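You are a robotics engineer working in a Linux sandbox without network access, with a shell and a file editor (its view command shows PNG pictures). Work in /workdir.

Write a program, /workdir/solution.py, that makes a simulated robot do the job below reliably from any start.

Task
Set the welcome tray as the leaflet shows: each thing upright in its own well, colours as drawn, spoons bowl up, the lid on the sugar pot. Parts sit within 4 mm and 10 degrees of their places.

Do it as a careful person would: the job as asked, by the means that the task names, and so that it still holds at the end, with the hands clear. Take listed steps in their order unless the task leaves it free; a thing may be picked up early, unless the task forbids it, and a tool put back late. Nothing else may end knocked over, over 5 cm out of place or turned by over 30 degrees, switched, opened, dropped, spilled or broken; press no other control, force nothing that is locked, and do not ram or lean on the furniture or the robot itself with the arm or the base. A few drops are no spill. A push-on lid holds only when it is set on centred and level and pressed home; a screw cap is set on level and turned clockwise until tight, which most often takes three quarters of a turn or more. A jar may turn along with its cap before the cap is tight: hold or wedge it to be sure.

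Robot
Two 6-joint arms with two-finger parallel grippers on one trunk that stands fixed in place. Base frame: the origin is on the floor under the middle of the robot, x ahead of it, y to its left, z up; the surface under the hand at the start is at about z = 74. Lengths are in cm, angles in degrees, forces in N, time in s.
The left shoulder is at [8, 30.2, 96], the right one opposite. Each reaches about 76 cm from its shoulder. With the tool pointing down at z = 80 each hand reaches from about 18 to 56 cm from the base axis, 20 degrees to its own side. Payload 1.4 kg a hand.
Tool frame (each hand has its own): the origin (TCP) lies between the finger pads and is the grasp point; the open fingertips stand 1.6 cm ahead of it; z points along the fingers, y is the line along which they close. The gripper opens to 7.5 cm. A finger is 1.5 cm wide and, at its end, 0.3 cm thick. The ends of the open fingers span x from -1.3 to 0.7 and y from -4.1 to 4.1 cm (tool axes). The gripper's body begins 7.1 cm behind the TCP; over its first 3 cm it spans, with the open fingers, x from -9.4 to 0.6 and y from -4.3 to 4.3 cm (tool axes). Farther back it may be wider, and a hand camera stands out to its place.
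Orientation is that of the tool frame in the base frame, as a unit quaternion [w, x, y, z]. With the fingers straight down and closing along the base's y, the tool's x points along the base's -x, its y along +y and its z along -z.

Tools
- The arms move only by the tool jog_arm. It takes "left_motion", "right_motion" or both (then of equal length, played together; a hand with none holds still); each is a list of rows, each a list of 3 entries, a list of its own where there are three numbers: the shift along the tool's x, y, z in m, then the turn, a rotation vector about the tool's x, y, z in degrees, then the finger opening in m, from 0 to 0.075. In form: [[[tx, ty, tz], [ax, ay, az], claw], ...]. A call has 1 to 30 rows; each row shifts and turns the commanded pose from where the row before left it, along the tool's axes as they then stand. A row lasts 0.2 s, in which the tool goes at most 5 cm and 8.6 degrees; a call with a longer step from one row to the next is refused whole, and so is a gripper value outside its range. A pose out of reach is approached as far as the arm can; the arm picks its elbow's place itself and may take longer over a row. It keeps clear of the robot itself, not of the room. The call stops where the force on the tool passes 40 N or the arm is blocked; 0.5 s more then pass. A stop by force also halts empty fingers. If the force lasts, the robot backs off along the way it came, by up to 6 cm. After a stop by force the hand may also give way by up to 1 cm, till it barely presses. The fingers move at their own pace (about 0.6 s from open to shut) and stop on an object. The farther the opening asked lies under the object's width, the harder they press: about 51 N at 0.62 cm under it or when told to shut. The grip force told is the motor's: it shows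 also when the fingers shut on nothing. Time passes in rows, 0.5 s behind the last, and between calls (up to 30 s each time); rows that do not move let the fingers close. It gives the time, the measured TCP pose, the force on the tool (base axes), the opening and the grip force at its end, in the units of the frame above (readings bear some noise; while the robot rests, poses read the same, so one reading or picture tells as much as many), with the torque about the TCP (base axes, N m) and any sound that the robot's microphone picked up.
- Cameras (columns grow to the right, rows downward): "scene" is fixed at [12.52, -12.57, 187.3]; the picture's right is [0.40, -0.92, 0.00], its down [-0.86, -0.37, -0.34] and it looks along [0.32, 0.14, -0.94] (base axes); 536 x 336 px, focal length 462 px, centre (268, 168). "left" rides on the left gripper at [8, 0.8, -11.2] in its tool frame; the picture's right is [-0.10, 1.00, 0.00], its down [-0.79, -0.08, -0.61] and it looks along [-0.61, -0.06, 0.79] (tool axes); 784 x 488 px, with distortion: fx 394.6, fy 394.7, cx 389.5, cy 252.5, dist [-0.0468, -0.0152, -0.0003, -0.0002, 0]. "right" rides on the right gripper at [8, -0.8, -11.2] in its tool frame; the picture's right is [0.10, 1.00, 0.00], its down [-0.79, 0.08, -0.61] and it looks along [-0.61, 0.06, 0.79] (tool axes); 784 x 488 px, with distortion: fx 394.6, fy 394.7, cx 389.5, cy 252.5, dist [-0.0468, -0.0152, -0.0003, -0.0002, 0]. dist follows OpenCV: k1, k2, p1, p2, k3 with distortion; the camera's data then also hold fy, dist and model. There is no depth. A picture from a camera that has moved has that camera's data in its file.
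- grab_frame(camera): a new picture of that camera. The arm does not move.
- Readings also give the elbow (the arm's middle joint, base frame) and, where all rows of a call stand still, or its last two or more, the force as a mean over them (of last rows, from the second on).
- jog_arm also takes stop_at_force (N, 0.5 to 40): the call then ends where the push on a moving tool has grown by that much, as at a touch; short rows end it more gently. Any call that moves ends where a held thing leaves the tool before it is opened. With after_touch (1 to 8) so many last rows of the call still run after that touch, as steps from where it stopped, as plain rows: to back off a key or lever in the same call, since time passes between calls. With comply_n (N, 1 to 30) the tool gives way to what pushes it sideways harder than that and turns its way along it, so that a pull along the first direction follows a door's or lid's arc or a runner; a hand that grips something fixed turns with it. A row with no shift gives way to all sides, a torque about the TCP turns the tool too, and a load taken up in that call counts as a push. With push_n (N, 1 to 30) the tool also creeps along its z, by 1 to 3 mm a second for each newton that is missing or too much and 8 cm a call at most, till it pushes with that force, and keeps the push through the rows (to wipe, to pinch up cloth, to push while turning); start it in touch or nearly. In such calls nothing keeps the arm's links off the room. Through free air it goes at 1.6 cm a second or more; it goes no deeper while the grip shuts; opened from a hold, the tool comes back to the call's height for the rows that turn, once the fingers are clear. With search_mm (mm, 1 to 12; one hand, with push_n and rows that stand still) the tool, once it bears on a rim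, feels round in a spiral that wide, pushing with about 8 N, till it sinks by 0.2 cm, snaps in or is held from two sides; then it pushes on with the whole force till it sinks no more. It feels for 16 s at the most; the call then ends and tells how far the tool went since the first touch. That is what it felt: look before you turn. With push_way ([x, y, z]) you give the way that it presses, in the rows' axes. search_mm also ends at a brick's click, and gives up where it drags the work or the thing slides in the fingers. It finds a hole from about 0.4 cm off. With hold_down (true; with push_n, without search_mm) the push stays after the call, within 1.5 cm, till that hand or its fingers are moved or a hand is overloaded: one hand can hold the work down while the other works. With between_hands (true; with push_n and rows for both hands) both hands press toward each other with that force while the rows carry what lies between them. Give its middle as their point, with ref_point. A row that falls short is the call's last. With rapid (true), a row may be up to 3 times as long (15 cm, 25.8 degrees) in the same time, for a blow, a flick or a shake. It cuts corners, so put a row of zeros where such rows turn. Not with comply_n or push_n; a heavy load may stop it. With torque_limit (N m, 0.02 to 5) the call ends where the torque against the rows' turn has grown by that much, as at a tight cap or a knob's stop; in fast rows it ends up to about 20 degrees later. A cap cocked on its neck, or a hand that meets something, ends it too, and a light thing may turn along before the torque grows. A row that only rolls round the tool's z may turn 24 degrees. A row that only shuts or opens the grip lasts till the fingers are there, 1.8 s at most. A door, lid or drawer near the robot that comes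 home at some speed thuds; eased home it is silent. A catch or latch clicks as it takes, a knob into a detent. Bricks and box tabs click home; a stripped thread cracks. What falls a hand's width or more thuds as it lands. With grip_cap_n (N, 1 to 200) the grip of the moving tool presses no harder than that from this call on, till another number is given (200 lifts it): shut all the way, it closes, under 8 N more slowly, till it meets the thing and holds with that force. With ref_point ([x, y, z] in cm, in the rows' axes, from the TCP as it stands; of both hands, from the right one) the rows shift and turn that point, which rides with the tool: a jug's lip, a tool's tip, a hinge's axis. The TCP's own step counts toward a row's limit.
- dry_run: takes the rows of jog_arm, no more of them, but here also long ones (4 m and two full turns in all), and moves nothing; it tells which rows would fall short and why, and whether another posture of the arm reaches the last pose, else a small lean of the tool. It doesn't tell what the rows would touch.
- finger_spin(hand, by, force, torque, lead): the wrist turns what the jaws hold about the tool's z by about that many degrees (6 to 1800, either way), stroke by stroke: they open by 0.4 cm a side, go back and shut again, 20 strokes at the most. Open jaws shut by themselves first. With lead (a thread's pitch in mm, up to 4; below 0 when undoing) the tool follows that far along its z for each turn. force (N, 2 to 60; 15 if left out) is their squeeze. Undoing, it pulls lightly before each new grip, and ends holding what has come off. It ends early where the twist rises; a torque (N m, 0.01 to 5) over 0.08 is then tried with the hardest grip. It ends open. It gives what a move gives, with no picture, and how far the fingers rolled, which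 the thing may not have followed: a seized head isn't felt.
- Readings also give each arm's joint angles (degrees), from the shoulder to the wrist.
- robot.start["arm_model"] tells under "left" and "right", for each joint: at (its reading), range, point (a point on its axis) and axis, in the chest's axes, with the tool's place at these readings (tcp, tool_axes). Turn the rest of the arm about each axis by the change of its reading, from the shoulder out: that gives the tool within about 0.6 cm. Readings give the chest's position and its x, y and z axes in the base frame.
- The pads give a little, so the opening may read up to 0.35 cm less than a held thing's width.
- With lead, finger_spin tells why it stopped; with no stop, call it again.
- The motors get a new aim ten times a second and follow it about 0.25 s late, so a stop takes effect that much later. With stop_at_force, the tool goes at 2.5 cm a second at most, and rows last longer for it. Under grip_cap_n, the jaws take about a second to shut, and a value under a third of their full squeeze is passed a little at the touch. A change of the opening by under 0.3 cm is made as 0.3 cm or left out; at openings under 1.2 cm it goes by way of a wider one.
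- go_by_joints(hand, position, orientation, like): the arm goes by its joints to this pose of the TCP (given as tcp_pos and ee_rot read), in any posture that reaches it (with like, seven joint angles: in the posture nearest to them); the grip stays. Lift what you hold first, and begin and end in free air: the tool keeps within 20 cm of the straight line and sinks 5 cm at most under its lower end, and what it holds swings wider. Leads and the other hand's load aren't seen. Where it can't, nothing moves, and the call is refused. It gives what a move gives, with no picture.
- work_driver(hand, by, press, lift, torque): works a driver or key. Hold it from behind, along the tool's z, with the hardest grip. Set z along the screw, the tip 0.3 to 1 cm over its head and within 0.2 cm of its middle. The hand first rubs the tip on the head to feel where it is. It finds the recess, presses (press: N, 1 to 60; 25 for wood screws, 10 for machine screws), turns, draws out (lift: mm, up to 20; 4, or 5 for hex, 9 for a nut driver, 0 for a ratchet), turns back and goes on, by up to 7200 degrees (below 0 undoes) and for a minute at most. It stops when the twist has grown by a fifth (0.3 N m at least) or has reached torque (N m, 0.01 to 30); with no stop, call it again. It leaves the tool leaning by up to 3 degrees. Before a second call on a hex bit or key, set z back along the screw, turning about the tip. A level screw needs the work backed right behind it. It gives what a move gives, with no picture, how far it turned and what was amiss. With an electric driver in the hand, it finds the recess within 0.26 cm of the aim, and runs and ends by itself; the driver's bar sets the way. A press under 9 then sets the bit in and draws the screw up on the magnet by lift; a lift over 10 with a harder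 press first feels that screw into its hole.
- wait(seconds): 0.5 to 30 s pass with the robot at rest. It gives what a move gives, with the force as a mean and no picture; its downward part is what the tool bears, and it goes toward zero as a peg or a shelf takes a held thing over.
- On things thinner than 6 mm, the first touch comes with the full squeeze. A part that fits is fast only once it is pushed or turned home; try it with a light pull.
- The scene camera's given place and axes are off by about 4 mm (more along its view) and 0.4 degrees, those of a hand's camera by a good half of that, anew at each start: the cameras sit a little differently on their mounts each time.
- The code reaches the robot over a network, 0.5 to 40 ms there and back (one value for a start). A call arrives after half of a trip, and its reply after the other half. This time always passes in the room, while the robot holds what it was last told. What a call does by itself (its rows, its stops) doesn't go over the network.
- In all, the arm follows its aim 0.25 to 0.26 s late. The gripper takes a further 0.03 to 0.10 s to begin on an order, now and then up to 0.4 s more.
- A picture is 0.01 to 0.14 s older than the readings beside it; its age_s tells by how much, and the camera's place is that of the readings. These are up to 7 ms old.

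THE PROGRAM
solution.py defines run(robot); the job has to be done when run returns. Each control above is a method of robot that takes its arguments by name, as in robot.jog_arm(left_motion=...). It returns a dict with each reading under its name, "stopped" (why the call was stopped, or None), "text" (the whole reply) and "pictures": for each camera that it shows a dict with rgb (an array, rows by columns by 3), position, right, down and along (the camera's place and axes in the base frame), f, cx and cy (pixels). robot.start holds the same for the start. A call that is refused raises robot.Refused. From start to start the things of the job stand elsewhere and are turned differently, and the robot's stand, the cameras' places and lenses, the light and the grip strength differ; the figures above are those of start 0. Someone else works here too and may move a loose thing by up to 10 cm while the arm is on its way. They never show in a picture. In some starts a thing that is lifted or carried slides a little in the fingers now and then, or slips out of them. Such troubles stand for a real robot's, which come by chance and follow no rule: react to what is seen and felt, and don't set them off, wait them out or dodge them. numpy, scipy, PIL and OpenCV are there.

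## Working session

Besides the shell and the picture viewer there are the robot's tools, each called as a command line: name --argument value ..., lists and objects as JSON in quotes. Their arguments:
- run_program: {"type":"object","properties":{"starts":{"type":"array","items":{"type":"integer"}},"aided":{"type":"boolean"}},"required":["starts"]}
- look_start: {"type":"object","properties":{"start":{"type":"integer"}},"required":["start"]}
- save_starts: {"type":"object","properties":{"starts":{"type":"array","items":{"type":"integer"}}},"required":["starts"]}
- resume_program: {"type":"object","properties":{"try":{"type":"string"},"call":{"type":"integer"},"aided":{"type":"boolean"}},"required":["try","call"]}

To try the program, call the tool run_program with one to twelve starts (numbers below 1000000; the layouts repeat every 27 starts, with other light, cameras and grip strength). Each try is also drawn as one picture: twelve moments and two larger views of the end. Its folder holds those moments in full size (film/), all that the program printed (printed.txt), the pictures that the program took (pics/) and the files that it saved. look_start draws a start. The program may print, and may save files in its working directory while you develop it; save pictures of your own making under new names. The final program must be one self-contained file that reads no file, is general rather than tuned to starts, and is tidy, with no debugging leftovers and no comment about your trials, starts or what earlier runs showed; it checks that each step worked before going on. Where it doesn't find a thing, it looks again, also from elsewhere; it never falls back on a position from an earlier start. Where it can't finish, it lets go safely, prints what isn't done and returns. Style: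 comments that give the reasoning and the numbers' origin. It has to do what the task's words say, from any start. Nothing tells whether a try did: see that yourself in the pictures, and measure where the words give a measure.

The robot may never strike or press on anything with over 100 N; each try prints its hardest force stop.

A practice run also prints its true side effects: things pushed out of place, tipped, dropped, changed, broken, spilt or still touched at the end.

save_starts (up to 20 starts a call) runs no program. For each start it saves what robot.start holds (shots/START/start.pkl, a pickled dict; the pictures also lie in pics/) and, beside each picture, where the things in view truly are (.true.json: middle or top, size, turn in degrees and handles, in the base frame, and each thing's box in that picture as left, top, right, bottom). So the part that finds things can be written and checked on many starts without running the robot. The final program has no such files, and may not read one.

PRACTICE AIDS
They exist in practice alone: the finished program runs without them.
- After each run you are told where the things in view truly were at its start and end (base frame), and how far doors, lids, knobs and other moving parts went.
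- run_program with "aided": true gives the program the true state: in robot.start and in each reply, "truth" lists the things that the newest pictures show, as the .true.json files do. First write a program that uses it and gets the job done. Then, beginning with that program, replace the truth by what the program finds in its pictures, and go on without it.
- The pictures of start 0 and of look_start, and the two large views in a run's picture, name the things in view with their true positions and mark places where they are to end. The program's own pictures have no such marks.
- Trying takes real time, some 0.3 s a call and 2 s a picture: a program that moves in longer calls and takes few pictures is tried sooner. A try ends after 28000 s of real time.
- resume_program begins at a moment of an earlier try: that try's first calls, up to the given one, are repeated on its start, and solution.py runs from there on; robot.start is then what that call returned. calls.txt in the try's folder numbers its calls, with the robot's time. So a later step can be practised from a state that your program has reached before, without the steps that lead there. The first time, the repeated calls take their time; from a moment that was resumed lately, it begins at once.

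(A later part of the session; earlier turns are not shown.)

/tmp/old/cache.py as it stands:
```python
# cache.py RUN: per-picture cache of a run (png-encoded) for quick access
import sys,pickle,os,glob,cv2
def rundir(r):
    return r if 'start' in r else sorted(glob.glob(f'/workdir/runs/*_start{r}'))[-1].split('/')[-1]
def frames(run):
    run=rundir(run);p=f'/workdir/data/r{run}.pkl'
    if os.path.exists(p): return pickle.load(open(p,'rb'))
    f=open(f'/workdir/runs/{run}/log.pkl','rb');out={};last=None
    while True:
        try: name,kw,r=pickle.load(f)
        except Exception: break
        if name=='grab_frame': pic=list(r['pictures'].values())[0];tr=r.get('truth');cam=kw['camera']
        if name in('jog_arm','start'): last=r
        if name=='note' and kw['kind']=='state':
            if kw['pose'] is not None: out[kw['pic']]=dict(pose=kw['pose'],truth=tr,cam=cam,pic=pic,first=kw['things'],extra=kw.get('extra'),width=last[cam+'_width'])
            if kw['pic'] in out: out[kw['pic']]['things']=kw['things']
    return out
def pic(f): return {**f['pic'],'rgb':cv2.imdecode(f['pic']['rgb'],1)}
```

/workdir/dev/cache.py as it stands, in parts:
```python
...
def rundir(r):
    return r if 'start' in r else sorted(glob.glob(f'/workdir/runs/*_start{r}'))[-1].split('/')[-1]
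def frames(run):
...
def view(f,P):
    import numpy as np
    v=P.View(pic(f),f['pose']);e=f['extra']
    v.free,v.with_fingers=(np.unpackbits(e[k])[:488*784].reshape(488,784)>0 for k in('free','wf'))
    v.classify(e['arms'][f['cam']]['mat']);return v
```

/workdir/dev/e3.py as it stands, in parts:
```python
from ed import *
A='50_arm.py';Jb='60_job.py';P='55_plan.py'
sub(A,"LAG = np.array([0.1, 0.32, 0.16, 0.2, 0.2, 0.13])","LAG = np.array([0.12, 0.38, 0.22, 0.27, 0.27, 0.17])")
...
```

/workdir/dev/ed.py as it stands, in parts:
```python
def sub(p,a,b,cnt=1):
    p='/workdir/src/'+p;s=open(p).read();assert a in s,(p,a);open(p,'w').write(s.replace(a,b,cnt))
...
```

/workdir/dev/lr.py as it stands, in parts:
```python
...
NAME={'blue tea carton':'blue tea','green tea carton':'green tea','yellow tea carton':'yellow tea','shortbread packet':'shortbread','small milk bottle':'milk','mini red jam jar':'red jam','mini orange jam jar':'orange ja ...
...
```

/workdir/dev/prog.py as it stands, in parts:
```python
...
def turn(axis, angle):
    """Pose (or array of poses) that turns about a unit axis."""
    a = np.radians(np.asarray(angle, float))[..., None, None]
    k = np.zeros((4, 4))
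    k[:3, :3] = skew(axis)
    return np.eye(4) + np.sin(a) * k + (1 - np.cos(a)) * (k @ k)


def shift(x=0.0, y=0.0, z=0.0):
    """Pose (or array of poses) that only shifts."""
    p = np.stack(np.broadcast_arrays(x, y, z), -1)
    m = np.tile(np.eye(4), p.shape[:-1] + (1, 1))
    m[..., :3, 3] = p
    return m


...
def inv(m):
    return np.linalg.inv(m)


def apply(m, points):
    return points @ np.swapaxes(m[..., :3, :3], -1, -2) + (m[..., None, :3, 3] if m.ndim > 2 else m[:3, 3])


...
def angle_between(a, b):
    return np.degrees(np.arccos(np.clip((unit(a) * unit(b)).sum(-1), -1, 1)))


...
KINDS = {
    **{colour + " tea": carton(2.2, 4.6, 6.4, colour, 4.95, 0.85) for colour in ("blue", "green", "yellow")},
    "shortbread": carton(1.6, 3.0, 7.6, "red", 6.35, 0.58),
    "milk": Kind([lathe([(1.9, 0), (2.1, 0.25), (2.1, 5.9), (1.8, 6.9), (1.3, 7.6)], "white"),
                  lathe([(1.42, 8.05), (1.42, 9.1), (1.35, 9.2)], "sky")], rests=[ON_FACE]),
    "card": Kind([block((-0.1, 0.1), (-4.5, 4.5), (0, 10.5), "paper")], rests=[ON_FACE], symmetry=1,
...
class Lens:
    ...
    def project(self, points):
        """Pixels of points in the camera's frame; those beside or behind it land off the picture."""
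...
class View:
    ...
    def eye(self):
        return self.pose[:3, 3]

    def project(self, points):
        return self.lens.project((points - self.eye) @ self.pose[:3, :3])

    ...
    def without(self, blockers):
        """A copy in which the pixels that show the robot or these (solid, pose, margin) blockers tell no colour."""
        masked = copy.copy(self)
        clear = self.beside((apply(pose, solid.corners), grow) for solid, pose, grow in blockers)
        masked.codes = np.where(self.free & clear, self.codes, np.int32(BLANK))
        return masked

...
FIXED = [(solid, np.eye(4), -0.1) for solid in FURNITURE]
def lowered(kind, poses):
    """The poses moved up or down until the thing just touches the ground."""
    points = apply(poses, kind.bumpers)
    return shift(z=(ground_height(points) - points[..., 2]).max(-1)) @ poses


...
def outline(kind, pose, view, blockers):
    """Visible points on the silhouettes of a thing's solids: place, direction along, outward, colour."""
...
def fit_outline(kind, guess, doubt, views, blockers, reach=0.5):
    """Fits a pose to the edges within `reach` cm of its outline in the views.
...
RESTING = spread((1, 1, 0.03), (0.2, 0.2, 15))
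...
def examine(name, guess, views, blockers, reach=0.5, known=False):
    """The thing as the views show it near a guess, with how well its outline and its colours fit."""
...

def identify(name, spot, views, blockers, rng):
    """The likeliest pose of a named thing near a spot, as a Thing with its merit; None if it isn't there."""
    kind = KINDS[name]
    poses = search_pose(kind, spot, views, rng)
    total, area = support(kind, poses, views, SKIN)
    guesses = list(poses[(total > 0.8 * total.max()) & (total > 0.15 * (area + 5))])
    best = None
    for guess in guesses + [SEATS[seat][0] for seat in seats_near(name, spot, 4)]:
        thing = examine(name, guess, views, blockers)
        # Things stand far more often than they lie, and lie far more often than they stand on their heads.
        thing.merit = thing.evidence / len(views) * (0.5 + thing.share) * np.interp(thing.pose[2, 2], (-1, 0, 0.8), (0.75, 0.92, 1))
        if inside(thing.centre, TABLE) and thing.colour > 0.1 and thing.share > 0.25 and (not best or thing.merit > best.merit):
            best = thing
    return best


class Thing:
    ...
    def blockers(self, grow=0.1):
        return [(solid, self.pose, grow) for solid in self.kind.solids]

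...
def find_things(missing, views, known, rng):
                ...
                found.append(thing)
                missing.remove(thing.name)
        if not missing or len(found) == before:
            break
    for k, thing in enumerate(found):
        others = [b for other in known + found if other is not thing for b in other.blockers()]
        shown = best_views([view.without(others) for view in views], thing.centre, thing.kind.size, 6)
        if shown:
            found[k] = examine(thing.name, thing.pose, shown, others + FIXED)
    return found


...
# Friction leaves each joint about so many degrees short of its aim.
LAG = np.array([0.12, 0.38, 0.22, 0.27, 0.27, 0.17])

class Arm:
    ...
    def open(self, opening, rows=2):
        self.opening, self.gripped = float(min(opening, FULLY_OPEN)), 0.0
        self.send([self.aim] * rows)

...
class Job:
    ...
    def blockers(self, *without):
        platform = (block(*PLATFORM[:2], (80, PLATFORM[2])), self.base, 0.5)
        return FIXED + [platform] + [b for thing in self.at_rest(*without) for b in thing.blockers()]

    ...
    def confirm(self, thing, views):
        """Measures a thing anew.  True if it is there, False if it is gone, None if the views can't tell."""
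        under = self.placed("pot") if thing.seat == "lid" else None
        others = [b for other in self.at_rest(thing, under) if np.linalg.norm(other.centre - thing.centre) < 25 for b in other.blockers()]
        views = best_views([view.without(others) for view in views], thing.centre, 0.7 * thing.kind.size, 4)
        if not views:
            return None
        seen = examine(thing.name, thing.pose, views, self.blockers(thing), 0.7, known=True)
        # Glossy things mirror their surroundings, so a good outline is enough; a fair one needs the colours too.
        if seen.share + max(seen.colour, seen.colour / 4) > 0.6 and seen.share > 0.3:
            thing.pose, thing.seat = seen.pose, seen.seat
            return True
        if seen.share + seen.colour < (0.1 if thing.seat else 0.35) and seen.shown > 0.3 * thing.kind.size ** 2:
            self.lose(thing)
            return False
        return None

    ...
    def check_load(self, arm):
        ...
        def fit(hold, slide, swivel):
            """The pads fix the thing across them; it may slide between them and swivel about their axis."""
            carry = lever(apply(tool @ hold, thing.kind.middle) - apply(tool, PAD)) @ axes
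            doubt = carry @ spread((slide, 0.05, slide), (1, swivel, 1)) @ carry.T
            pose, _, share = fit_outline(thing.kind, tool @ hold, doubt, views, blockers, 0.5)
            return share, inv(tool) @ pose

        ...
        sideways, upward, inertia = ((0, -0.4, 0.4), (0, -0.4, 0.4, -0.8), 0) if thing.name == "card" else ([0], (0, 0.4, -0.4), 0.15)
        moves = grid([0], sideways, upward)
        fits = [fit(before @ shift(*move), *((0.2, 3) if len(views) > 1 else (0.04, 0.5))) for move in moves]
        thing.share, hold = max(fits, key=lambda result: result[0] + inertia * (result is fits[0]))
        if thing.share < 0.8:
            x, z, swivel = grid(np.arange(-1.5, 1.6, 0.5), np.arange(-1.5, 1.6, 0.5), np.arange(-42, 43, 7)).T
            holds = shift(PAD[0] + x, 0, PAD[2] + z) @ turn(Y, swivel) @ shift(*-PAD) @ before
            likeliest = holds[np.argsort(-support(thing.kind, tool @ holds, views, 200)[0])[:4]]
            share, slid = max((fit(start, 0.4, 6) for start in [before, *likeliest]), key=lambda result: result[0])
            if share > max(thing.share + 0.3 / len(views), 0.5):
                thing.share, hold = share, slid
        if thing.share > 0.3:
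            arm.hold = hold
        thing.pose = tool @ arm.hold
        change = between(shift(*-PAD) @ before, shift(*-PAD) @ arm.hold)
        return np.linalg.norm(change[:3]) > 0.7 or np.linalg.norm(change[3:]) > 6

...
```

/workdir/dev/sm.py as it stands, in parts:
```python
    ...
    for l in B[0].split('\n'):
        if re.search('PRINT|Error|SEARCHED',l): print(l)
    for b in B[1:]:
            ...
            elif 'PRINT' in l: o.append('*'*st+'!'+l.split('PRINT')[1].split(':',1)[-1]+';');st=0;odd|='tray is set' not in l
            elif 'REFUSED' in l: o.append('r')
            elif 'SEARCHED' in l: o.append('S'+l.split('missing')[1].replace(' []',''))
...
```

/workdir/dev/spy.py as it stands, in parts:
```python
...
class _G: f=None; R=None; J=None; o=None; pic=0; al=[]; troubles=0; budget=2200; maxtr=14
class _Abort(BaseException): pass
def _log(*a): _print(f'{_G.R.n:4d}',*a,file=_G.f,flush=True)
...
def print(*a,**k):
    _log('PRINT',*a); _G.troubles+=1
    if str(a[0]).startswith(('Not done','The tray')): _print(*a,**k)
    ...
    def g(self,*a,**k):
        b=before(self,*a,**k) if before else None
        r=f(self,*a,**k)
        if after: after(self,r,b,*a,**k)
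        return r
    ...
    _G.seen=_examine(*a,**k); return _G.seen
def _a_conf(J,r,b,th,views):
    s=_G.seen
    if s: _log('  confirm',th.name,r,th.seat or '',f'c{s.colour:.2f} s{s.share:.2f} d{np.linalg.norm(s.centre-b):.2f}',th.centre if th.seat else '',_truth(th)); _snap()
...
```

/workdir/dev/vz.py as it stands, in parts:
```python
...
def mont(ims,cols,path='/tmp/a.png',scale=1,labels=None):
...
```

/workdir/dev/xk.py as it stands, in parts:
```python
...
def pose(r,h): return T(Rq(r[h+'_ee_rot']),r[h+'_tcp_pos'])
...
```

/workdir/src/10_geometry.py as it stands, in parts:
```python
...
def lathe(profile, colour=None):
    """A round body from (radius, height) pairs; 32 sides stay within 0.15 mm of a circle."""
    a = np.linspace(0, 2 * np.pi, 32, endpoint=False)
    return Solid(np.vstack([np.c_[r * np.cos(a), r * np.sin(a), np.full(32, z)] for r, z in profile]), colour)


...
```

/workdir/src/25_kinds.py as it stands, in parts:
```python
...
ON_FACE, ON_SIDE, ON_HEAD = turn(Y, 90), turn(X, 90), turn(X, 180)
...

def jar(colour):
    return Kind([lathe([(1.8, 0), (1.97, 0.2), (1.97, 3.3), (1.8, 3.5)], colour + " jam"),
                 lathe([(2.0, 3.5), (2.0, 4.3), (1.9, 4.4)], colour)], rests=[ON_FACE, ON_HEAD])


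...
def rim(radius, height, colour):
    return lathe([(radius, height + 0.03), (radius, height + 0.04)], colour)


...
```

View /tmp/a.png

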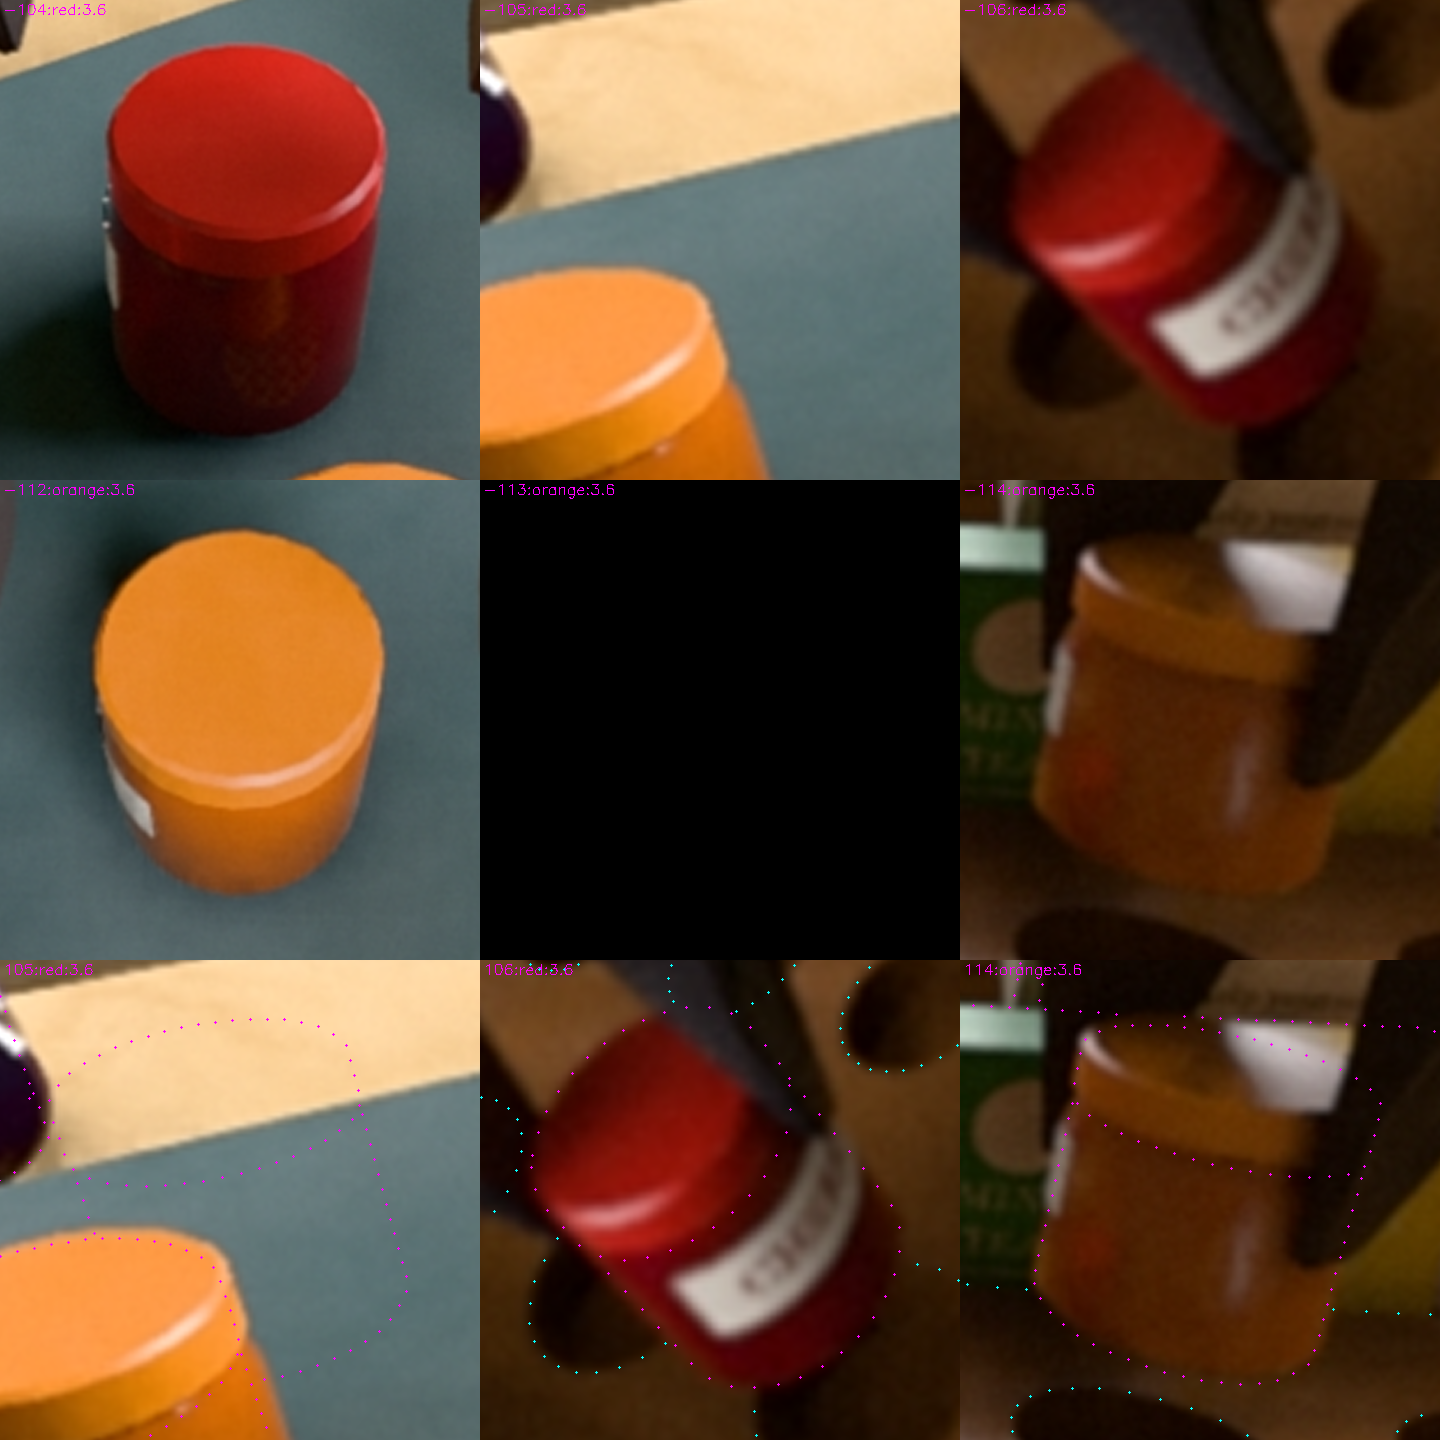

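```bash
cd /workdir/dev; cat tr.py | head -30; cat vz.py | head -30; sed -n '/^class View/,/^def align/p' ../src/30_camera.py
```

```text
from crops import *
NAME={'blue tea carton':'blue tea','green tea carton':'green tea','yellow tea carton':'yellow tea','shortbread packet':'shortbread','small milk bottle':'milk','mini red jam jar':'red jam','mini orange jam jar':'orange jam','mini purple jam jar':'purple jam','gold coffee capsule':'gold capsule','teal coffee capsule':'teal capsule','blue rimmed cup':'cup','coffee spoon':'spoon','green sugar pot':'pot','sugar pot lid':'lid','welcome card':'card'}
def upright_pose(t):
    k=NAME[t['name']];K=KINDS[k]
    return shift(*t['p'])@turn(Z,t['yaw']+(0 if k=='cup' else 90))@shift(0,0,-K.height/2)
import cv2,numpy as np,pickle
def mont(ims,cols,path='/tmp/a.png',scale=1,labels=None):
    ims=[np.ascontiguousarray(i) for i in ims]
    H=max(i.shape[0] for i in ims);W=max(i.shape[1] for i in ims)
    out=[]
    for k,i in enumerate(ims):
        c=np.zeros((H,W,3),np.uint8);c[:i.shape[0],:i.shape[1]]=i if i.ndim==3 else i[...,None]
        c=cv2.resize(c,None,fx=scale,fy=scale,interpolation=cv2.INTER_AREA if scale<1 else cv2.INTER_CUBIC)
        cv2.putText(c,str(labels[k] if labels else k),(3,14),0,0.5,(255,0,255),1);out.append(c)
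    while len(out)%cols: out.append(out[0]*0)
    cv2.imwrite(path,np.vstack([np.hstack(out[i:i+cols]) for i in range(0,len(out),cols)])[:,:,::-1])
def pics(run):
    st,log=pickle.load(open(f'/workdir/runs/{run}/log.pkl','rb'))
    return [(l[1],l[2],l[3]['pictures'][l[1]],l[3].get('truth')) for l in log if l[0]=='pic']
def load(run):
    f=open(f'/workdir/runs/{run}/log.pkl','rb');out=[]
    while True:
        try: e=pickle.load(f)
        except Exception: break
        for p in (e[2].get('pictures') or {}).values(): p['rgb']=cv2.imdecode(p['rgb'],1)
        out.append(e)
    return out
class View:
    """A picture with the pose of its camera."""

    def __init__(self, picture, pose):
        self.lens = Lens(picture)
        self.rgb = picture["rgb"]
        self.free = self.lens.free_mask()       # the pixels that are not taken up by the robot
        self.with_fingers = self.free           # the same and those that show its fingers
        self.pose = pose
        self.codes = None

    @property
    def eye(self):
        return self.pose[:3, 3]

    def project(self, points):
        return self.lens.project((points - self.eye) @ self.pose[:3, :3])

    def sees(self, points, blockers=()):
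        """Which points are in the picture and behind none of the (solid, pose, margin) blockers."""
        seen = lookup(self.free, self.project(points))
        for solid, pose, grow in blockers:
            if seen.any():
                seen[seen] = ~solid.hides(pose, self.eye, points[seen], grow)
        return seen

    def classify(self, mat_rgb):
        """Codes each pixel by its colour and the ground behind it.

        The colours are balanced on the mat; `mat_rgb` is how that looked in the camera's last
        picture, and how it looks now is given back.
        """
        rays = self.lens.rays(4) @ self.pose[:3, :3].T
        ground = np.full(rays.shape[:2], 3, np.uint8)
        for label, area, z in ((1, TABLE, TABLE_Z), (0, MAT, MAT_Z), (1, RACK, RACK_Z), (2, TRAY, MAT_Z), (2, TRAY, TRAY_Z)):
            ground[inside(self.eye + rays * (self.eye[2] - z) / np.maximum(-rays[..., 2:], 0.01), area)] = label
        seen = self.rgb[2::4, 2::4][(ground == 0) & self.free[2::4, 2::4]]
        if mat_rgb is not None:
            seen = seen[abs(features(seen) - features(mat_rgb)).max(1) < 0.5]
        if len(seen) > 600 or mat_rgb is None:
            mat_rgb = np.median(seen, 0) if len(seen) else MAT_RGB
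        # A bright mat may be its sheen as well as the exposure, so brightness is only half evened out.
        balance = ((features(MAT_RGB) - features(mat_rgb)) * (1, 1, 0.5)).astype(np.float32)
        steps = squash(features(cv2.GaussianBlur(self.rgb, (3, 3), 0)) + balance) * LEVELS
        cell = np.ravel_multi_index(tuple(np.moveaxis(steps.astype(int), -1, 0)), LEVELS, mode="clip")
        ground = cv2.resize(ground, self.rgb.shape[1::-1], interpolation=cv2.INTER_NEAREST).astype(np.int32)
        self.codes = (ground * CELLS + cell).astype(np.int32)
        return mat_rgb

    def beside(self, bodies):
        """Which pixels show none of these convex bodies, given as (corners, margin)."""
        mask = np.ones(self.lens.shape, np.uint8)
        for corners, grow in bodies:
            corners = (corners - self.eye) @ self.pose[:3, :3]
            if corners[:, 2].min() > 1:
                hull = cv2.convexHull(self.lens.project(corners).astype(np.int32))
                cv2.fillConvexPoly(mask, hull, 0)
                cv2.polylines(mask, [hull], True, 0, 1 + int(max(grow, 0) * 2 * self.lens.focal[0] / corners[:, 2].mean()))
        return mask > 0

    def without(self, blockers):
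        """A copy in which the pixels that show the robot or these (solid, pose, margin) blockers tell no colour."""
        masked = copy.copy(self)
        clear = self.beside((apply(pose, solid.corners), grow) for solid, pose, grow in blockers)
        masked.codes = np.where(self.free & clear, self.codes, np.int32(BLANK))
        return masked

    def evidence(self, colours, pixels):
        return EVIDENCE[colours, lookup(self.codes, pixels)]

    def edges(self, points, along, outward, span, strength):
        """Looks for an edge within `span` pixels across each point of an outline.

        strength(change, spots) rates the relative change of colour, going inward, at each spot.
        Gives each edge's pixel, its direction across, and a weight that is 0 where there is none.
        """
        pixels = self.project(points)
        tangent = unit(self.project(points + 0.01 * along) - pixels)
        across = np.c_[-tangent[:, 1], tangent[:, 0]]
        across *= np.sign(((self.project(points + 0.01 * outward) - pixels) * across).sum(1))[:, None]
        pitch = 0.5 if span < 8 else 1.0
        steps = np.arange(-span - 2 * pitch, span + 2.1 * pitch, pitch)
        spots = pixels[:, None] + steps[:, None] * across[:, None]
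        colour = sum(sample(self.rgb, spots + k * tangent[:, None]).astype(np.float32) for k in (-1.5, 0, 1.5)) / 3
        # 10 grey levels keep the grain of dark parts from counting as a large relative change.
        change = (colour[:, :-2] - colour[:, 2:]) / (2 * pitch) / (colour.mean(1, keepdims=True) + 10)
        rating, steps = strength(change, spots[:, 1:-1], across), steps[1:-1]
        rating = rating * lookup(self.free, spots[:, 1:-1])
        peak = (rating[:, 1:-1] >= rating[:, :-2]) & (rating[:, 1:-1] >= rating[:, 2:])
        k = np.argmax(rating[:, 1:-1] * peak * np.exp(-0.5 * (steps[1:-1] / span) ** 2), 1) + 1
        rows = np.arange(len(k))
        before, best, after = rating[rows, k - 1], rating[rows, k], rating[rows, k + 1]
        offset = steps[k] + pitch * np.clip(0.5 * (before - after) / np.minimum(before - 2 * best + after, -1e-6), -1, 1)
        weight = np.clip((best - 0.025) / 0.08, 0, 1) * peak[rows, k - 1]
        return pixels + offset[:, None] * across, across, weight

    def linearise(self, points, centre, found, across):
        """How far the points project from the edges found, and how that changes if they move together."""
        pixels = self.project(points)
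        slope = np.stack([((self.project(points + 0.001 * axis) - pixels) * across).sum(1) for axis in (X, Y, Z)], 1) * 1000
        return ((pixels - found) * across).sum(1), np.c_[slope, np.cross(points - centre, slope) * np.radians(1)]


def robust(miss, weight, span):
    """Weights (1 / pixel squared) that fade for edges far off.

    Neighbouring points err together, so each counts as a third of a measurement.
    """
    sigma = max(span / 3.5, 0.6)
    return weight / (1 + (miss / sigma) ** 2) ** 2 / sigma ** 2 / 3


def narrowing(span):
    """Search widths, in pixels, from a first one down to the finest."""
    spans = [span]
    while spans[-1] > 3:
        spans.append(spans[-1] * 0.72)
    return spans + [2.5]


def align(view, guess, doubt, blockers, tries=1):
```

```bash
cd /workdir/dev; cat > /tmp/e1.py <<'E'
from ed import *
sub('40_things.py','''def identify(name, spot, views, blockers, rng):''','''def reconsider(thing, views, blockers):
    """A round thing that doesn't plainly stand, in whichever way of lying fits clearly better.

    Colours hardly tell a squat thing's ends from its sides, so all attitudes are tried on its outline.
    """
    kind = thing.kind
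    if kind.symmetry or thing.seat or (thing.pose[2, 2] > 0.7 and thing.share > 0.55):
        return thing

    def merit(other):
        # Things stand more often than they lie; on its head a jar hides its lid's edge, and fits too easily.
        return other.share + other.colour / 2 + np.interp(other.pose[2, 2], (-1, 0, 1), (-0.25, 0, 0.05)) + 0.05 * (other is thing)

    attitudes = [np.eye(4), *turn(Z, np.arange(0, 360, 30)) @ kind.rests[1], *kind.rests[2:]]
    guesses = lowered(kind, shift(*thing.centre) @ attitudes @ shift(*-kind.middle))
    fits = [fit_outline(kind, guess, RESTING, views, blockers, 0.6) for guess in guesses]
    fits = fits[:1] + sorted(fits[1:], key=lambda fit: -fit[2])[:4]
    others = [examine(thing.name, pose, views, blockers) for pose, _, share in fits if share > 0.45]
    return max([thing, *others], key=merit)


def identify(name, spot, views, blockers, rng):''')
sub('40_things.py','''            found[k] = examine(thing.name, thing.pose, shown, others + FIXED)
''','''            found[k] = reconsider(examine(thing.name, thing.pose, shown, others + FIXED), shown, others + FIXED)
''')
sub('60_job.py','''        seen = examine(thing.name, thing.pose, views, self.blockers(thing), 0.7, known=True)
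''','''        blockers = self.blockers(thing)
        seen = reconsider(examine(thing.name, thing.pose, views, blockers, 0.7, known=True), views, blockers)
''')
sub('60_job.py','''            share, slid = max((fit(start, 0.4, 6) for start in [before, *likeliest]), key=lambda result: result[0])
''','''            # A squat round thing may also have been mistaken end for end.
            middle = shift(*apply(before, thing.kind.middle))
            flipped = [middle @ turn(Y, 180) @ inv(middle) @ before] * (thing.kind.symmetry == 0)
            share, slid = max((fit(start, 0.4, 6) for start in [before, *likeliest, *flipped]), key=lambda result: result[0])
''')
sub('50_arm.py','LAG = np.array([0.12, 0.38, 0.22, 0.27, 0.27, 0.17])','LAG = np.array([0.06, 0.33, 0.1, 0.14, 0.16, 0.08])')
sub('../dev/spy.py','''def _a_conf(J,r,b,th,views):''','''_reconsider=reconsider
def reconsider(t,*a):
    r=_G.seen=_reconsider(t,*a)
    f=lambda t:f"s{t.share:.2f} c{t.colour:.2f} t{angle_between(t.pose[:3,2],Z):.0f} h{np.degrees(np.arctan2(t.pose[1,2],t.pose[0,2])):.0f}"
    if r is not t and angle_between(t.pose[:3,2],r.pose[:3,2])>20: _log('  RECONSIDERED',t.name,f(t),'->',f(r))
    return r
def _a_conf(J,r,b,th,views):''')
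sub('../dev/sm.py',"elif 'REFUSED' in l","elif 'RECONS' in l: o.append('~'+l.split('RECONSIDERED')[1]+';');odd=True\n            elif 'REFUSED' in l")
sub('../dev/sm.py',"'PRINT|Error|SEARCHED'","'PRINT|Error|SEARCHED|RECONS'")
E
PYTHONPATH=.:$PYTHONPATH python /tmp/e1.py; python build.py rec spy; cat > at.py <<'E'
# reconsider on approach views
import sys,time,re,numpy as np
import prog as P
from prog import *
from cache import frames,view,rundir
from lr import NAME
np.set_printoptions(precision=2,suppress=True,linewidth=200)
f=lambda t:f"s{t.share:.2f} c{t.colour:.2f} t{angle_between(t.pose[:3,2],Z):.0f} h{np.degrees(np.arctan2(t.pose[1,2],t.pose[0,2])):.0f}"
for run in sys.argv[1:]:
    F=frames(run);L=open(f'/workdir/runs/{rundir(run)}/log.txt').read()
    for m in re.finditer(r'PICK (.*?) (left|right) \[(.*?)\](.*?)(?= shut|PRINT)',L,re.S):
        if KINDS[m[1]].symmetry: continue
        ks=[int(k) for k in re.findall(r'pic (\d+)',m[4])][:2];fs=[F[k] for k in ks]
        if not fs: continue
        T=[Thing(*t) for t in fs[0]['first']];c=np.array(m[3].split(),float);th=min((t for t in T if t.name==m[1]),key=lambda t:np.linalg.norm(t.centre-c))
        o=fs[0]['extra']['o'];tr=[t for g in fs for t in g['truth'] if NAME.get(t['name'])==th.name and np.linalg.norm(t['centre']-o-th.centre)<2]
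        bl=[b for t in T if t is not th for b in t.blockers()];V=[view(g,P).without(bl) for g in fs]
        a=examine(th.name,th.pose,V,bl+FIXED,.7);t0=time.process_time();b=reconsider(a,V,bl+FIXED);t0=time.process_time()-t0
        if t0>.05: print(ks[0],th.name,'true',tr[0]['tilt'] if tr else '?',f(a),'->',f(b) if b is not a else '=',f'{t0:.1f}s',flush=True)
E
export OMP_NUM_THREADS=1; python at.py 033_start12 033_start0 033_start14 > /tmp/o1 & python lr.py 033_start12 > /tmp/o2; wait; cat /tmp/o1 /tmp/o2
```

```text
119 purple jam true 90 s0.42 c0.36 t180 h119 -> s0.75 c0.21 t90 h-86 0.7s
125 purple jam true 0 s0.27 c-0.03 t90 h-66 -> s0.75 c0.33 t180 h-132 0.8s
130 purple jam true 0 s0.20 c-0.08 t90 h-61 -> s0.63 c0.74 t0 h81 0.4s
201 teal capsule true 88 s0.41 c-0.08 t84 h-174 -> = 0.3s
210 teal capsule true 88 s0.57 c0.64 t84 h11 -> s0.83 c0.64 t90 h-174 1.1s
228 teal capsule true 84 s0.48 c0.61 t84 h166 -> s0.88 c0.76 t84 h-20 1.2s
234 teal capsule true 84 s0.84 c0.75 t84 h-20 -> = 1.3s
240 teal capsule true 84 s0.71 c0.75 t84 h71 -> = 0.9s
163 teal capsule true 0 s0.52 c-0.08 t0 h-13 -> = 0.8s
033_start12 53 yellow tea 2 s0.70 [ 0.03  0.13 -0.35] 
033_start12 121 purple jam 2 s0.41 [-0.03  0.29  0.02] 
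033_start12 139 purple jam 2 s0.69 [ 0.05  0.07 -0.43] 
033_start12 216 teal capsule 2 s0.53 [0.11 0.28 0.09] 
033_start12 218 teal capsule 2 s0.44 [0.15 0.28 0.04] 
033_start12 220 teal capsule 2 s0.41 [0.12 0.25 0.07] 
033_start12 222 teal capsule 2 s0.64 [-0.38  0.   -0.33] slid
033_start12 224 teal capsule 2 s0.64 [ 0.39 -0.09  0.01] 
033_start12 254 cup 2 s0.55 [0.03 0.24 0.2 ] 
52 rms [0.1  0.12 0.12] cpu 0.7626737798269232
```

```bash
cd /workdir/dev; cat > dj.py <<'E'
# both end-for-end fits of a lying thing: dj.py RUN name pic pic
import sys,numpy as np,vz
import prog as P
from prog import *
from cache import frames,view
def both(run,name,ks):
    F=frames(run);fs=[F[k] for k in ks];T=[Thing(*t) for t in fs[-1]['things']]
    th=min((t for t in T if t.name==name),key=lambda t:t.pose[2,2]);bl=[b for t in T if t is not th for b in t.blockers()];V=[view(g,P).without(bl) for g in fs]
    G=lowered(th.kind,shift(*th.centre)@turn(Z,np.arange(0,360,30))@th.kind.rests[1]@shift(*-th.kind.middle))
    R=sorted((examine(name,g,V,bl+FIXED,.6) for g in G),key=lambda t:-t.share)
    return V,bl,[R[0],next(t for t in R if t.pose[:3,2]@R[0].pose[:3,2]<-.8)]
def crop(v,t,bl,n=330):
    u=v.project(t.centre);k=n/2/(t.kind.size*1.25*v.lens.focal[0]/((t.centre-v.eye)@v.pose[:3,2]));o=np.array([n,n])/2
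    im=cv2.warpAffine(v.rgb,np.array([[k,0,o[0]-k*u[0]],[0,k,o[1]-k*u[1]]]),(n,n),flags=cv2.INTER_CUBIC)
    for p in (v.project(outline(t.kind,t.pose,v,bl+FIXED)[0])-u)*k+o: cv2.circle(im,tuple(int(round(x)) for x in p),1,(0,255,0),-1)
    return im[::-1,::-1]
if __name__=='__main__':
    V,bl,H=both(sys.argv[1],sys.argv[2],list(map(int,sys.argv[3:])))
    vz.mont([crop(v,t,bl) for t in H for v in V],4,labels=[f"s{t.share:.2f} c{t.colour:.2f} h{np.degrees(np.arctan2(t.pose[1,2],t.pose[0,2])):.0f}" for t in H for v in V])
E
OMP_NUM_THREADS=1 python dj.py 033_start12 "purple jam" 119 120
```

```text
(no output)
```

View /tmp/a.png

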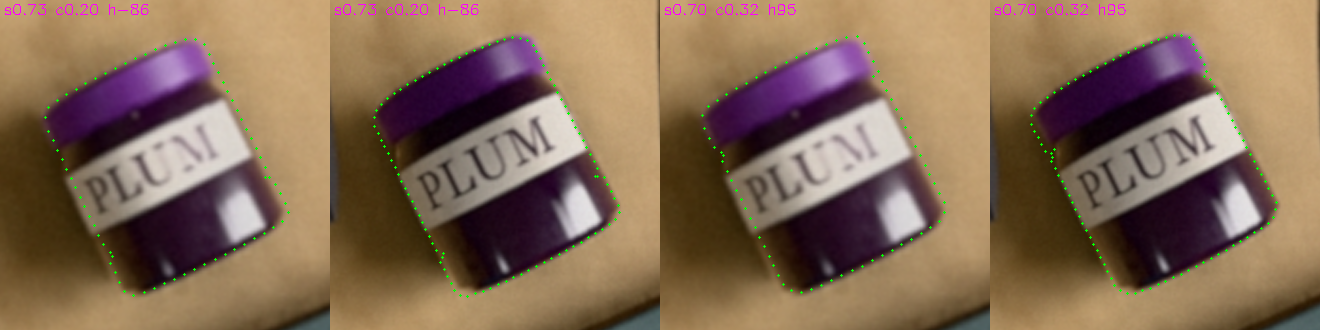

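```bash
cd /workdir/dev; cat > /tmp/e1.py <<'E'
from ed import *
sub('25_kinds.py','''                 lathe([(2.0, 3.5), (2.0, 4.3), (1.9, 4.4)], colour)], rests=[ON_FACE, ON_HEAD])''','''                 lathe([(2.0, 3.5), (2.0, 4.3), (1.9, 4.4)], colour)], rests=[ON_FACE, ON_HEAD], lines=[rim(2.04, 3.5, colour)])''')
sub('25_kinds.py','''def jar(colour):
''','''def jar(colour):
    """The lid's lower edge tells the top from the bottom."""
''')
E
PYTHONPATH=.:$PYTHONPATH python /tmp/e1.py; python build.py rec spy; export OMP_NUM_THREADS=1; python dj.py 033_start12 "purple jam" 119 120;  python at.py 033_start12 033_start0 033_start14 > /tmp/o1 & python lr.py 033_start12 | grep -E "jam|rms" > /tmp/o2; wait; cat /tmp/o1 /tmp/o2; sed -n '/^def lathe/,/^$/p' ../src/10_geometry.py
```

```text
119 purple jam true 90 s0.47 c0.36 t180 h-165 -> s0.71 c0.31 t90 h95 1.1s
125 purple jam true 0 s0.23 c-0.03 t90 h-65 -> s0.79 c0.32 t180 h-145 1.2s
130 purple jam true 0 s0.20 c-0.08 t90 h-61 -> s0.67 c0.74 t0 h-70 0.5s
135 purple jam true 0 s0.51 c0.58 t0 h78 -> = 1.4s
201 teal capsule true 88 s0.41 c-0.08 t84 h-174 -> = 0.4s
210 teal capsule true 88 s0.57 c0.64 t84 h11 -> s0.83 c0.64 t90 h-174 1.1s
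228 teal capsule true 84 s0.48 c0.61 t84 h166 -> s0.88 c0.76 t84 h-20 1.3s
234 teal capsule true 84 s0.84 c0.75 t84 h-20 -> = 1.4s
240 teal capsule true 84 s0.71 c0.75 t84 h71 -> = 0.9s
163 teal capsule true 0 s0.52 c-0.08 t0 h-13 -> = 0.7s
033_start12 113 orange jam 2 s0.71 [ 0.04 -0.12 -0.26] 
033_start12 121 purple jam 2 s0.43 [-0.03  0.31  0.01] 
033_start12 139 purple jam 2 s0.70 [ 0.06  0.08 -0.43] 
52 rms [0.1  0.12 0.12] cpu 0.7992965080192309
def lathe(profile, colour=None):
    """A round body from (radius, height) pairs; 32 sides stay within 0.15 mm of a circle."""
    a = np.linspace(0, 2 * np.pi, 32, endpoint=False)
    return Solid(np.vstack([np.c_[r * np.cos(a), r * np.sin(a), np.full(32, z)] for r, z in profile]), colour)
```

View /tmp/a.png

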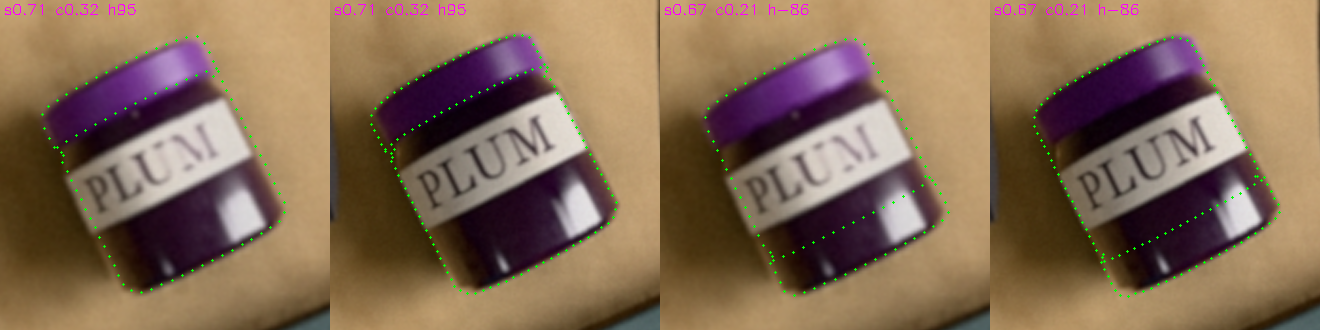

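run_program --starts '[17,18,7,15]' --aided true

```text
start 17: the program ran to its end; ended at 2353 s after 1596 calls; force stops 0; side effects: none; picture: runs/034_start17/film.png
truly, at the start (base frame, cm): blue tea carton middle [60.1, 15.0, 78.4], turned 81.0 degrees; green tea carton middle [57.5, 35.1, 78.4], turned 94.0 degrees; yellow tea carton middle [58.4, 28.3, 78.4], turned 151.0 degrees; shortbread packet middle [53.5, 31.0, 79.0], turned -90.0 degrees; shortbread packet middle [50.1, 25.5, 79.0], turned -136.0 degrees; small milk bottle middle [51.4, 15.6, 79.8], turned 124.0 degrees; mini red jam jar middle [63.1, 40.1, 76.0], turned 0.0 degrees; mini orange jam jar middle [39.5, 16.9, 77.4], turned -5.0 degrees; mini purple jam jar middle [46.7, 31.2, 77.4], turned -61.0 degrees; gold coffee capsule middle [41.5, 24.4, 76.7], turned -85.0 degrees; teal coffee capsule middle [29.5, 0.8, 75.5], turned 76.0 degrees; gold coffee capsule middle [35.6, 7.9, 76.7], turned -37.0 degrees; teal coffee capsule middle [35.5, -13.7, 76.7], turned 10.0 degrees; blue rimmed cup middle [31.4, -30.2, 77.9], turned 59.0 degrees; coffee spoon middle [62.4, -30.2, 80.9], turned -90.0 degrees; blue rimmed cup middle [36.3, -44.4, 78.1], turned 93.0 degrees
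truly, at the end (base frame, cm): blue tea carton middle [59.4, 6.8, 79.0], turned 90.0 degrees; green tea carton middle [59.3, 1.0, 79.0], turned 90.0 degrees; yellow tea carton middle [59.3, -4.9, 79.0], turned 90.0 degrees; shortbread packet middle [59.3, -11.1, 79.6], turned -91.0 degrees; shortbread packet middle [59.2, -15.5, 79.6], turned 90.0 degrees; small milk bottle middle [59.2, -21.7, 80.4], turned 88.0 degrees; mini red jam jar middle [52.5, 6.7, 78.2], turned 152.0 degrees; mini orange jam jar middle [52.5, 0.5, 78.2], turned 47.0 degrees; mini purple jam jar middle [52.5, -5.7, 78.2], turned -39.0 degrees; gold coffee capsule middle [45.7, 7.8, 77.7], turned -120.0 degrees; teal coffee capsule middle [45.8, -7.2, 77.7], turned -101.0 degrees; gold coffee capsule middle [45.8, -2.3, 77.7], turned -72.0 degrees; teal coffee capsule middle [45.8, 2.7, 77.7], turned 23.0 degrees; blue rimmed cup middle [44.8, -21.4, 79.1], turned 179.0 degrees; coffee spoon middle [52.9, -18.9, 81.0], turned -90.0 degrees; blue rimmed cup middle [44.8, -13.3, 79.1], turned 179.0 degrees
Not done: card, pot

start 18: the program ran to its end; ended at 1301 s after 857 calls; force stops 0; side effects: none; picture: runs/034_start18/film.png
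truly, at the start (base frame, cm): blue tea carton middle [63.3, 10.7, 78.4], turned 38.0 degrees; green tea carton middle [61.5, 26.5, 78.4], turned -90.0 degrees; yellow tea carton middle [61.5, 18.7, 78.4], turned -90.0 degrees; shortbread packet middle [40.8, 14.0, 79.0], turned -86.0 degrees; shortbread packet middle [55.6, 21.6, 79.0], turned -166.0 degrees; small milk bottle middle [54.3, 14.2, 79.8], turned 171.0 degrees; mini red jam jar middle [46.1, 9.6, 77.4], turned 46.0 degrees; mini orange jam jar middle [52.1, 35.9, 76.0], turned 1.0 degrees; mini purple jam jar middle [39.6, 29.3, 77.4], turned -126.0 degrees; gold coffee capsule middle [32.9, 30.4, 76.7], turned -116.0 degrees; teal coffee capsule middle [38.1, -10.8, 76.7], turned -96.0 degrees; gold coffee capsule middle [33.2, 17.1, 76.7], turned -150.0 degrees; teal coffee capsule middle [43.2, 21.0, 76.7], turned 8.0 degrees; blue rimmed cup middle [32.9, -34.7, 78.1], turned 141.0 degrees; coffee spoon middle [62.4, -35.2, 80.9], turned -90.0 degrees; blue rimmed cup middle [31.9, -20.7, 78.1], turned -19.0 degrees
truly, at the end (base frame, cm): blue tea carton middle [59.4, 1.6, 79.0], turned 90.0 degrees; green tea carton middle [59.3, -4.2, 79.0], turned -89.0 degrees; yellow tea carton middle [59.4, -9.9, 79.0], turned 90.0 degrees; shortbread packet middle [59.3, -16.1, 79.6], turned -90.0 degrees; shortbread packet middle [59.4, -20.6, 79.6], turned 90.0 degrees; small milk bottle middle [59.4, -26.8, 80.4], turned 146.0 degrees; mini red jam jar middle [49.8, 17.0, 77.4], turned -23.0 degrees; mini orange jam jar middle [52.1, 35.9, 76.0], turned 1.0 degrees; mini purple jam jar middle [39.6, 29.3, 77.4], turned -126.0 degrees; gold coffee capsule middle [32.9, 30.4, 76.7], turned -116.0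 degrees; teal coffee capsule middle [38.1, -10.8, 76.7], turned -96.0 degrees; gold coffee capsule middle [33.2, 17.1, 76.7], turned -150.0 degrees; teal coffee capsule middle [43.2, 21.0, 76.7], turned 8.0 degrees; blue rimmed cup middle [32.9, -34.7, 78.1], turned 141.0 degrees; coffee spoon middle [62.4, -35.2, 80.9], turned -90.0 degrees; coffee spoon middle [62.4, -40.0, 80.9], turned -90.0 degrees
aborted

start 7: the program ran to its end; ended at 1993 s after 1289 calls; force stops 0; side effects: none; picture: runs/034_start7/film.png
truly, at the start (base frame, cm): blue tea carton middle [52.8, 27.4, 78.4], turned -59.0 degrees; green tea carton middle [43.6, 25.1, 78.4], turned -61.0 degrees; yellow tea carton middle [51.6, 20.8, 78.4], turned 179.0 degrees; shortbread packet middle [45.9, 35.4, 79.0], turned 34.0 degrees; shortbread packet middle [35.2, 42.1, 74.8], turned -169.0 degrees; small milk bottle middle [45.1, 15.2, 79.8], turned 38.0 degrees; mini red jam jar middle [26.9, -0.6, 77.4], turned -137.0 degrees; mini orange jam jar middle [37.2, 18.1, 77.4], turned -88.0 degrees; mini purple jam jar middle [37.6, 26.7, 77.4], turned -29.0 degrees; gold coffee capsule middle [29.6, 30.1, 76.7], turned 171.0 degrees; teal coffee capsule middle [18.8, 27.3, 75.5], turned -78.0 degrees; gold coffee capsule middle [26.2, 39.0, 75.6], turned 180.0 degrees; teal coffee capsule middle [30.0, 23.7, 76.7], turned 95.0 degrees; blue rimmed cup middle [25.8, -15.4, 78.1], turned 169.0 degrees; coffee spoon middle [52.4, -30.2, 80.9], turned -90.0 degrees; blue rimmed cup middle [23.4, -45.4, 78.1], turned 123.0 degrees
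truly, at the end (base frame, cm): blue tea carton middle [49.3, 6.6, 79.0], turned -90.0 degrees; green tea carton middle [49.3, 0.8, 79.0], turned -90.0 degrees; yellow tea carton middle [49.3, -5.0, 79.0], turned 90.0 degrees; shortbread packet middle [49.3, -11.2, 79.6], turned 89.0 degrees; shortbread packet middle [49.3, -15.6, 79.6], turned 90.0 degrees; small milk bottle middle [49.4, -21.8, 80.4], turned 35.0 degrees; mini red jam jar middle [42.5, 6.7, 78.2], turned -95.0 degrees; mini orange jam jar middle [42.5, 0.5, 78.2], turned 21.0 degrees; mini purple jam jar middle [42.5, -5.8, 78.2], turned -14.0 degrees; gold coffee capsule middle [35.8, 7.6, 77.7], turned -148.0 degrees; teal coffee capsule middle [18.8, 27.3, 75.5], turned -78.0 degrees; gold coffee capsule middle [35.7, -2.4, 77.7], turned -7.0 degrees; teal coffee capsule middle [35.7, 2.6, 77.7], turned -9.0 degrees; blue rimmed cup middle [25.8, -15.4, 78.1], turned 169.0 degrees; coffee spoon middle [42.7, -19.2, 81.1], turned -90.0 degrees; blue rimmed cup middle [23.4, -45.5, 78.1], turned 123.0 degrees
aborted

start 15: the program ran to its end; ended at 1777 s after 1208 calls; force stops 0; side effects: none; picture: runs/034_start15/film.png
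truly, at the start (base frame, cm): blue tea carton middle [51.5, 15.9, 78.4], turned -90.0 degrees; green tea carton middle [56.2, 40.7, 75.1], turned 173.0 degrees; yellow tea carton middle [51.5, 23.7, 78.4], turned -90.0 degrees; shortbread packet middle [31.2, 31.3, 79.0], turned -5.0 degrees; shortbread packet middle [32.2, 23.5, 79.0], turned 72.0 degrees; small milk bottle middle [43.5, 17.0, 79.8], turned -90.0 degrees; mini red jam jar middle [26.9, 2.5, 77.4], turned -107.0 degrees; mini orange jam jar middle [25.8, 24.8, 77.4], turned -72.0 degrees; mini purple jam jar middle [33.1, 14.7, 77.4], turned -165.0 degrees; gold coffee capsule middle [37.6, 34.8, 76.7], turned 143.0 degrees; teal coffee capsule middle [22.8, 8.8, 76.7], turned 15.0 degrees; gold coffee capsule middle [46.5, 24.7, 76.7], turned -34.0 degrees; teal coffee capsule middle [26.5, 16.6, 76.7], turned -90.0 degrees; blue rimmed cup middle [20.3, -13.2, 77.5], turned -120.0 degrees; coffee spoon middle [52.4, -30.2, 80.9], turned -90.0 degrees; blue rimmed cup middle [27.2, -46.4, 78.1], turned 133.0 degrees
truly, at the end (base frame, cm): blue tea carton middle [49.2, 6.7, 79.0], turned -90.0 degrees; green tea carton middle [56.2, 40.7, 75.1], turned 173.0 degrees; yellow tea carton middle [49.3, -5.0, 79.0], turned -90.0 degrees; shortbread packet middle [49.2, -15.5, 79.6], turned -90.0 degrees; shortbread packet middle [49.2, -11.1, 79.6], turned 90.0 degrees; small milk bottle middle [49.3, -21.7, 80.4], turned -96.0 degrees; mini red jam jar middle [42.4, 6.7, 78.2], turned 109.0 degrees; mini orange jam jar middle [42.5, 0.5, 78.2], turned -139.0 degrees; mini purple jam jar middle [42.4, -5.8, 78.2], turned -80.0 degrees; gold coffee capsule middle [35.7, 7.8, 77.7], turned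 100.0 degrees; teal coffee capsule middle [35.7, 2.8, 77.7], turned 79.0 degrees; gold coffee capsule middle [35.6, -2.4, 77.7], turned 110.0 degrees; teal coffee capsule middle [35.6, -7.4, 77.7], turned 169.0 degrees; blue rimmed cup middle [34.9, -21.5, 79.1], turned -180.0 degrees; coffee spoon middle [42.7, -18.9, 81.0], turned -91.0 degrees; blue rimmed cup middle [34.9, -13.3, 79.1], turned -180.0 degrees
Not done: green tea
```

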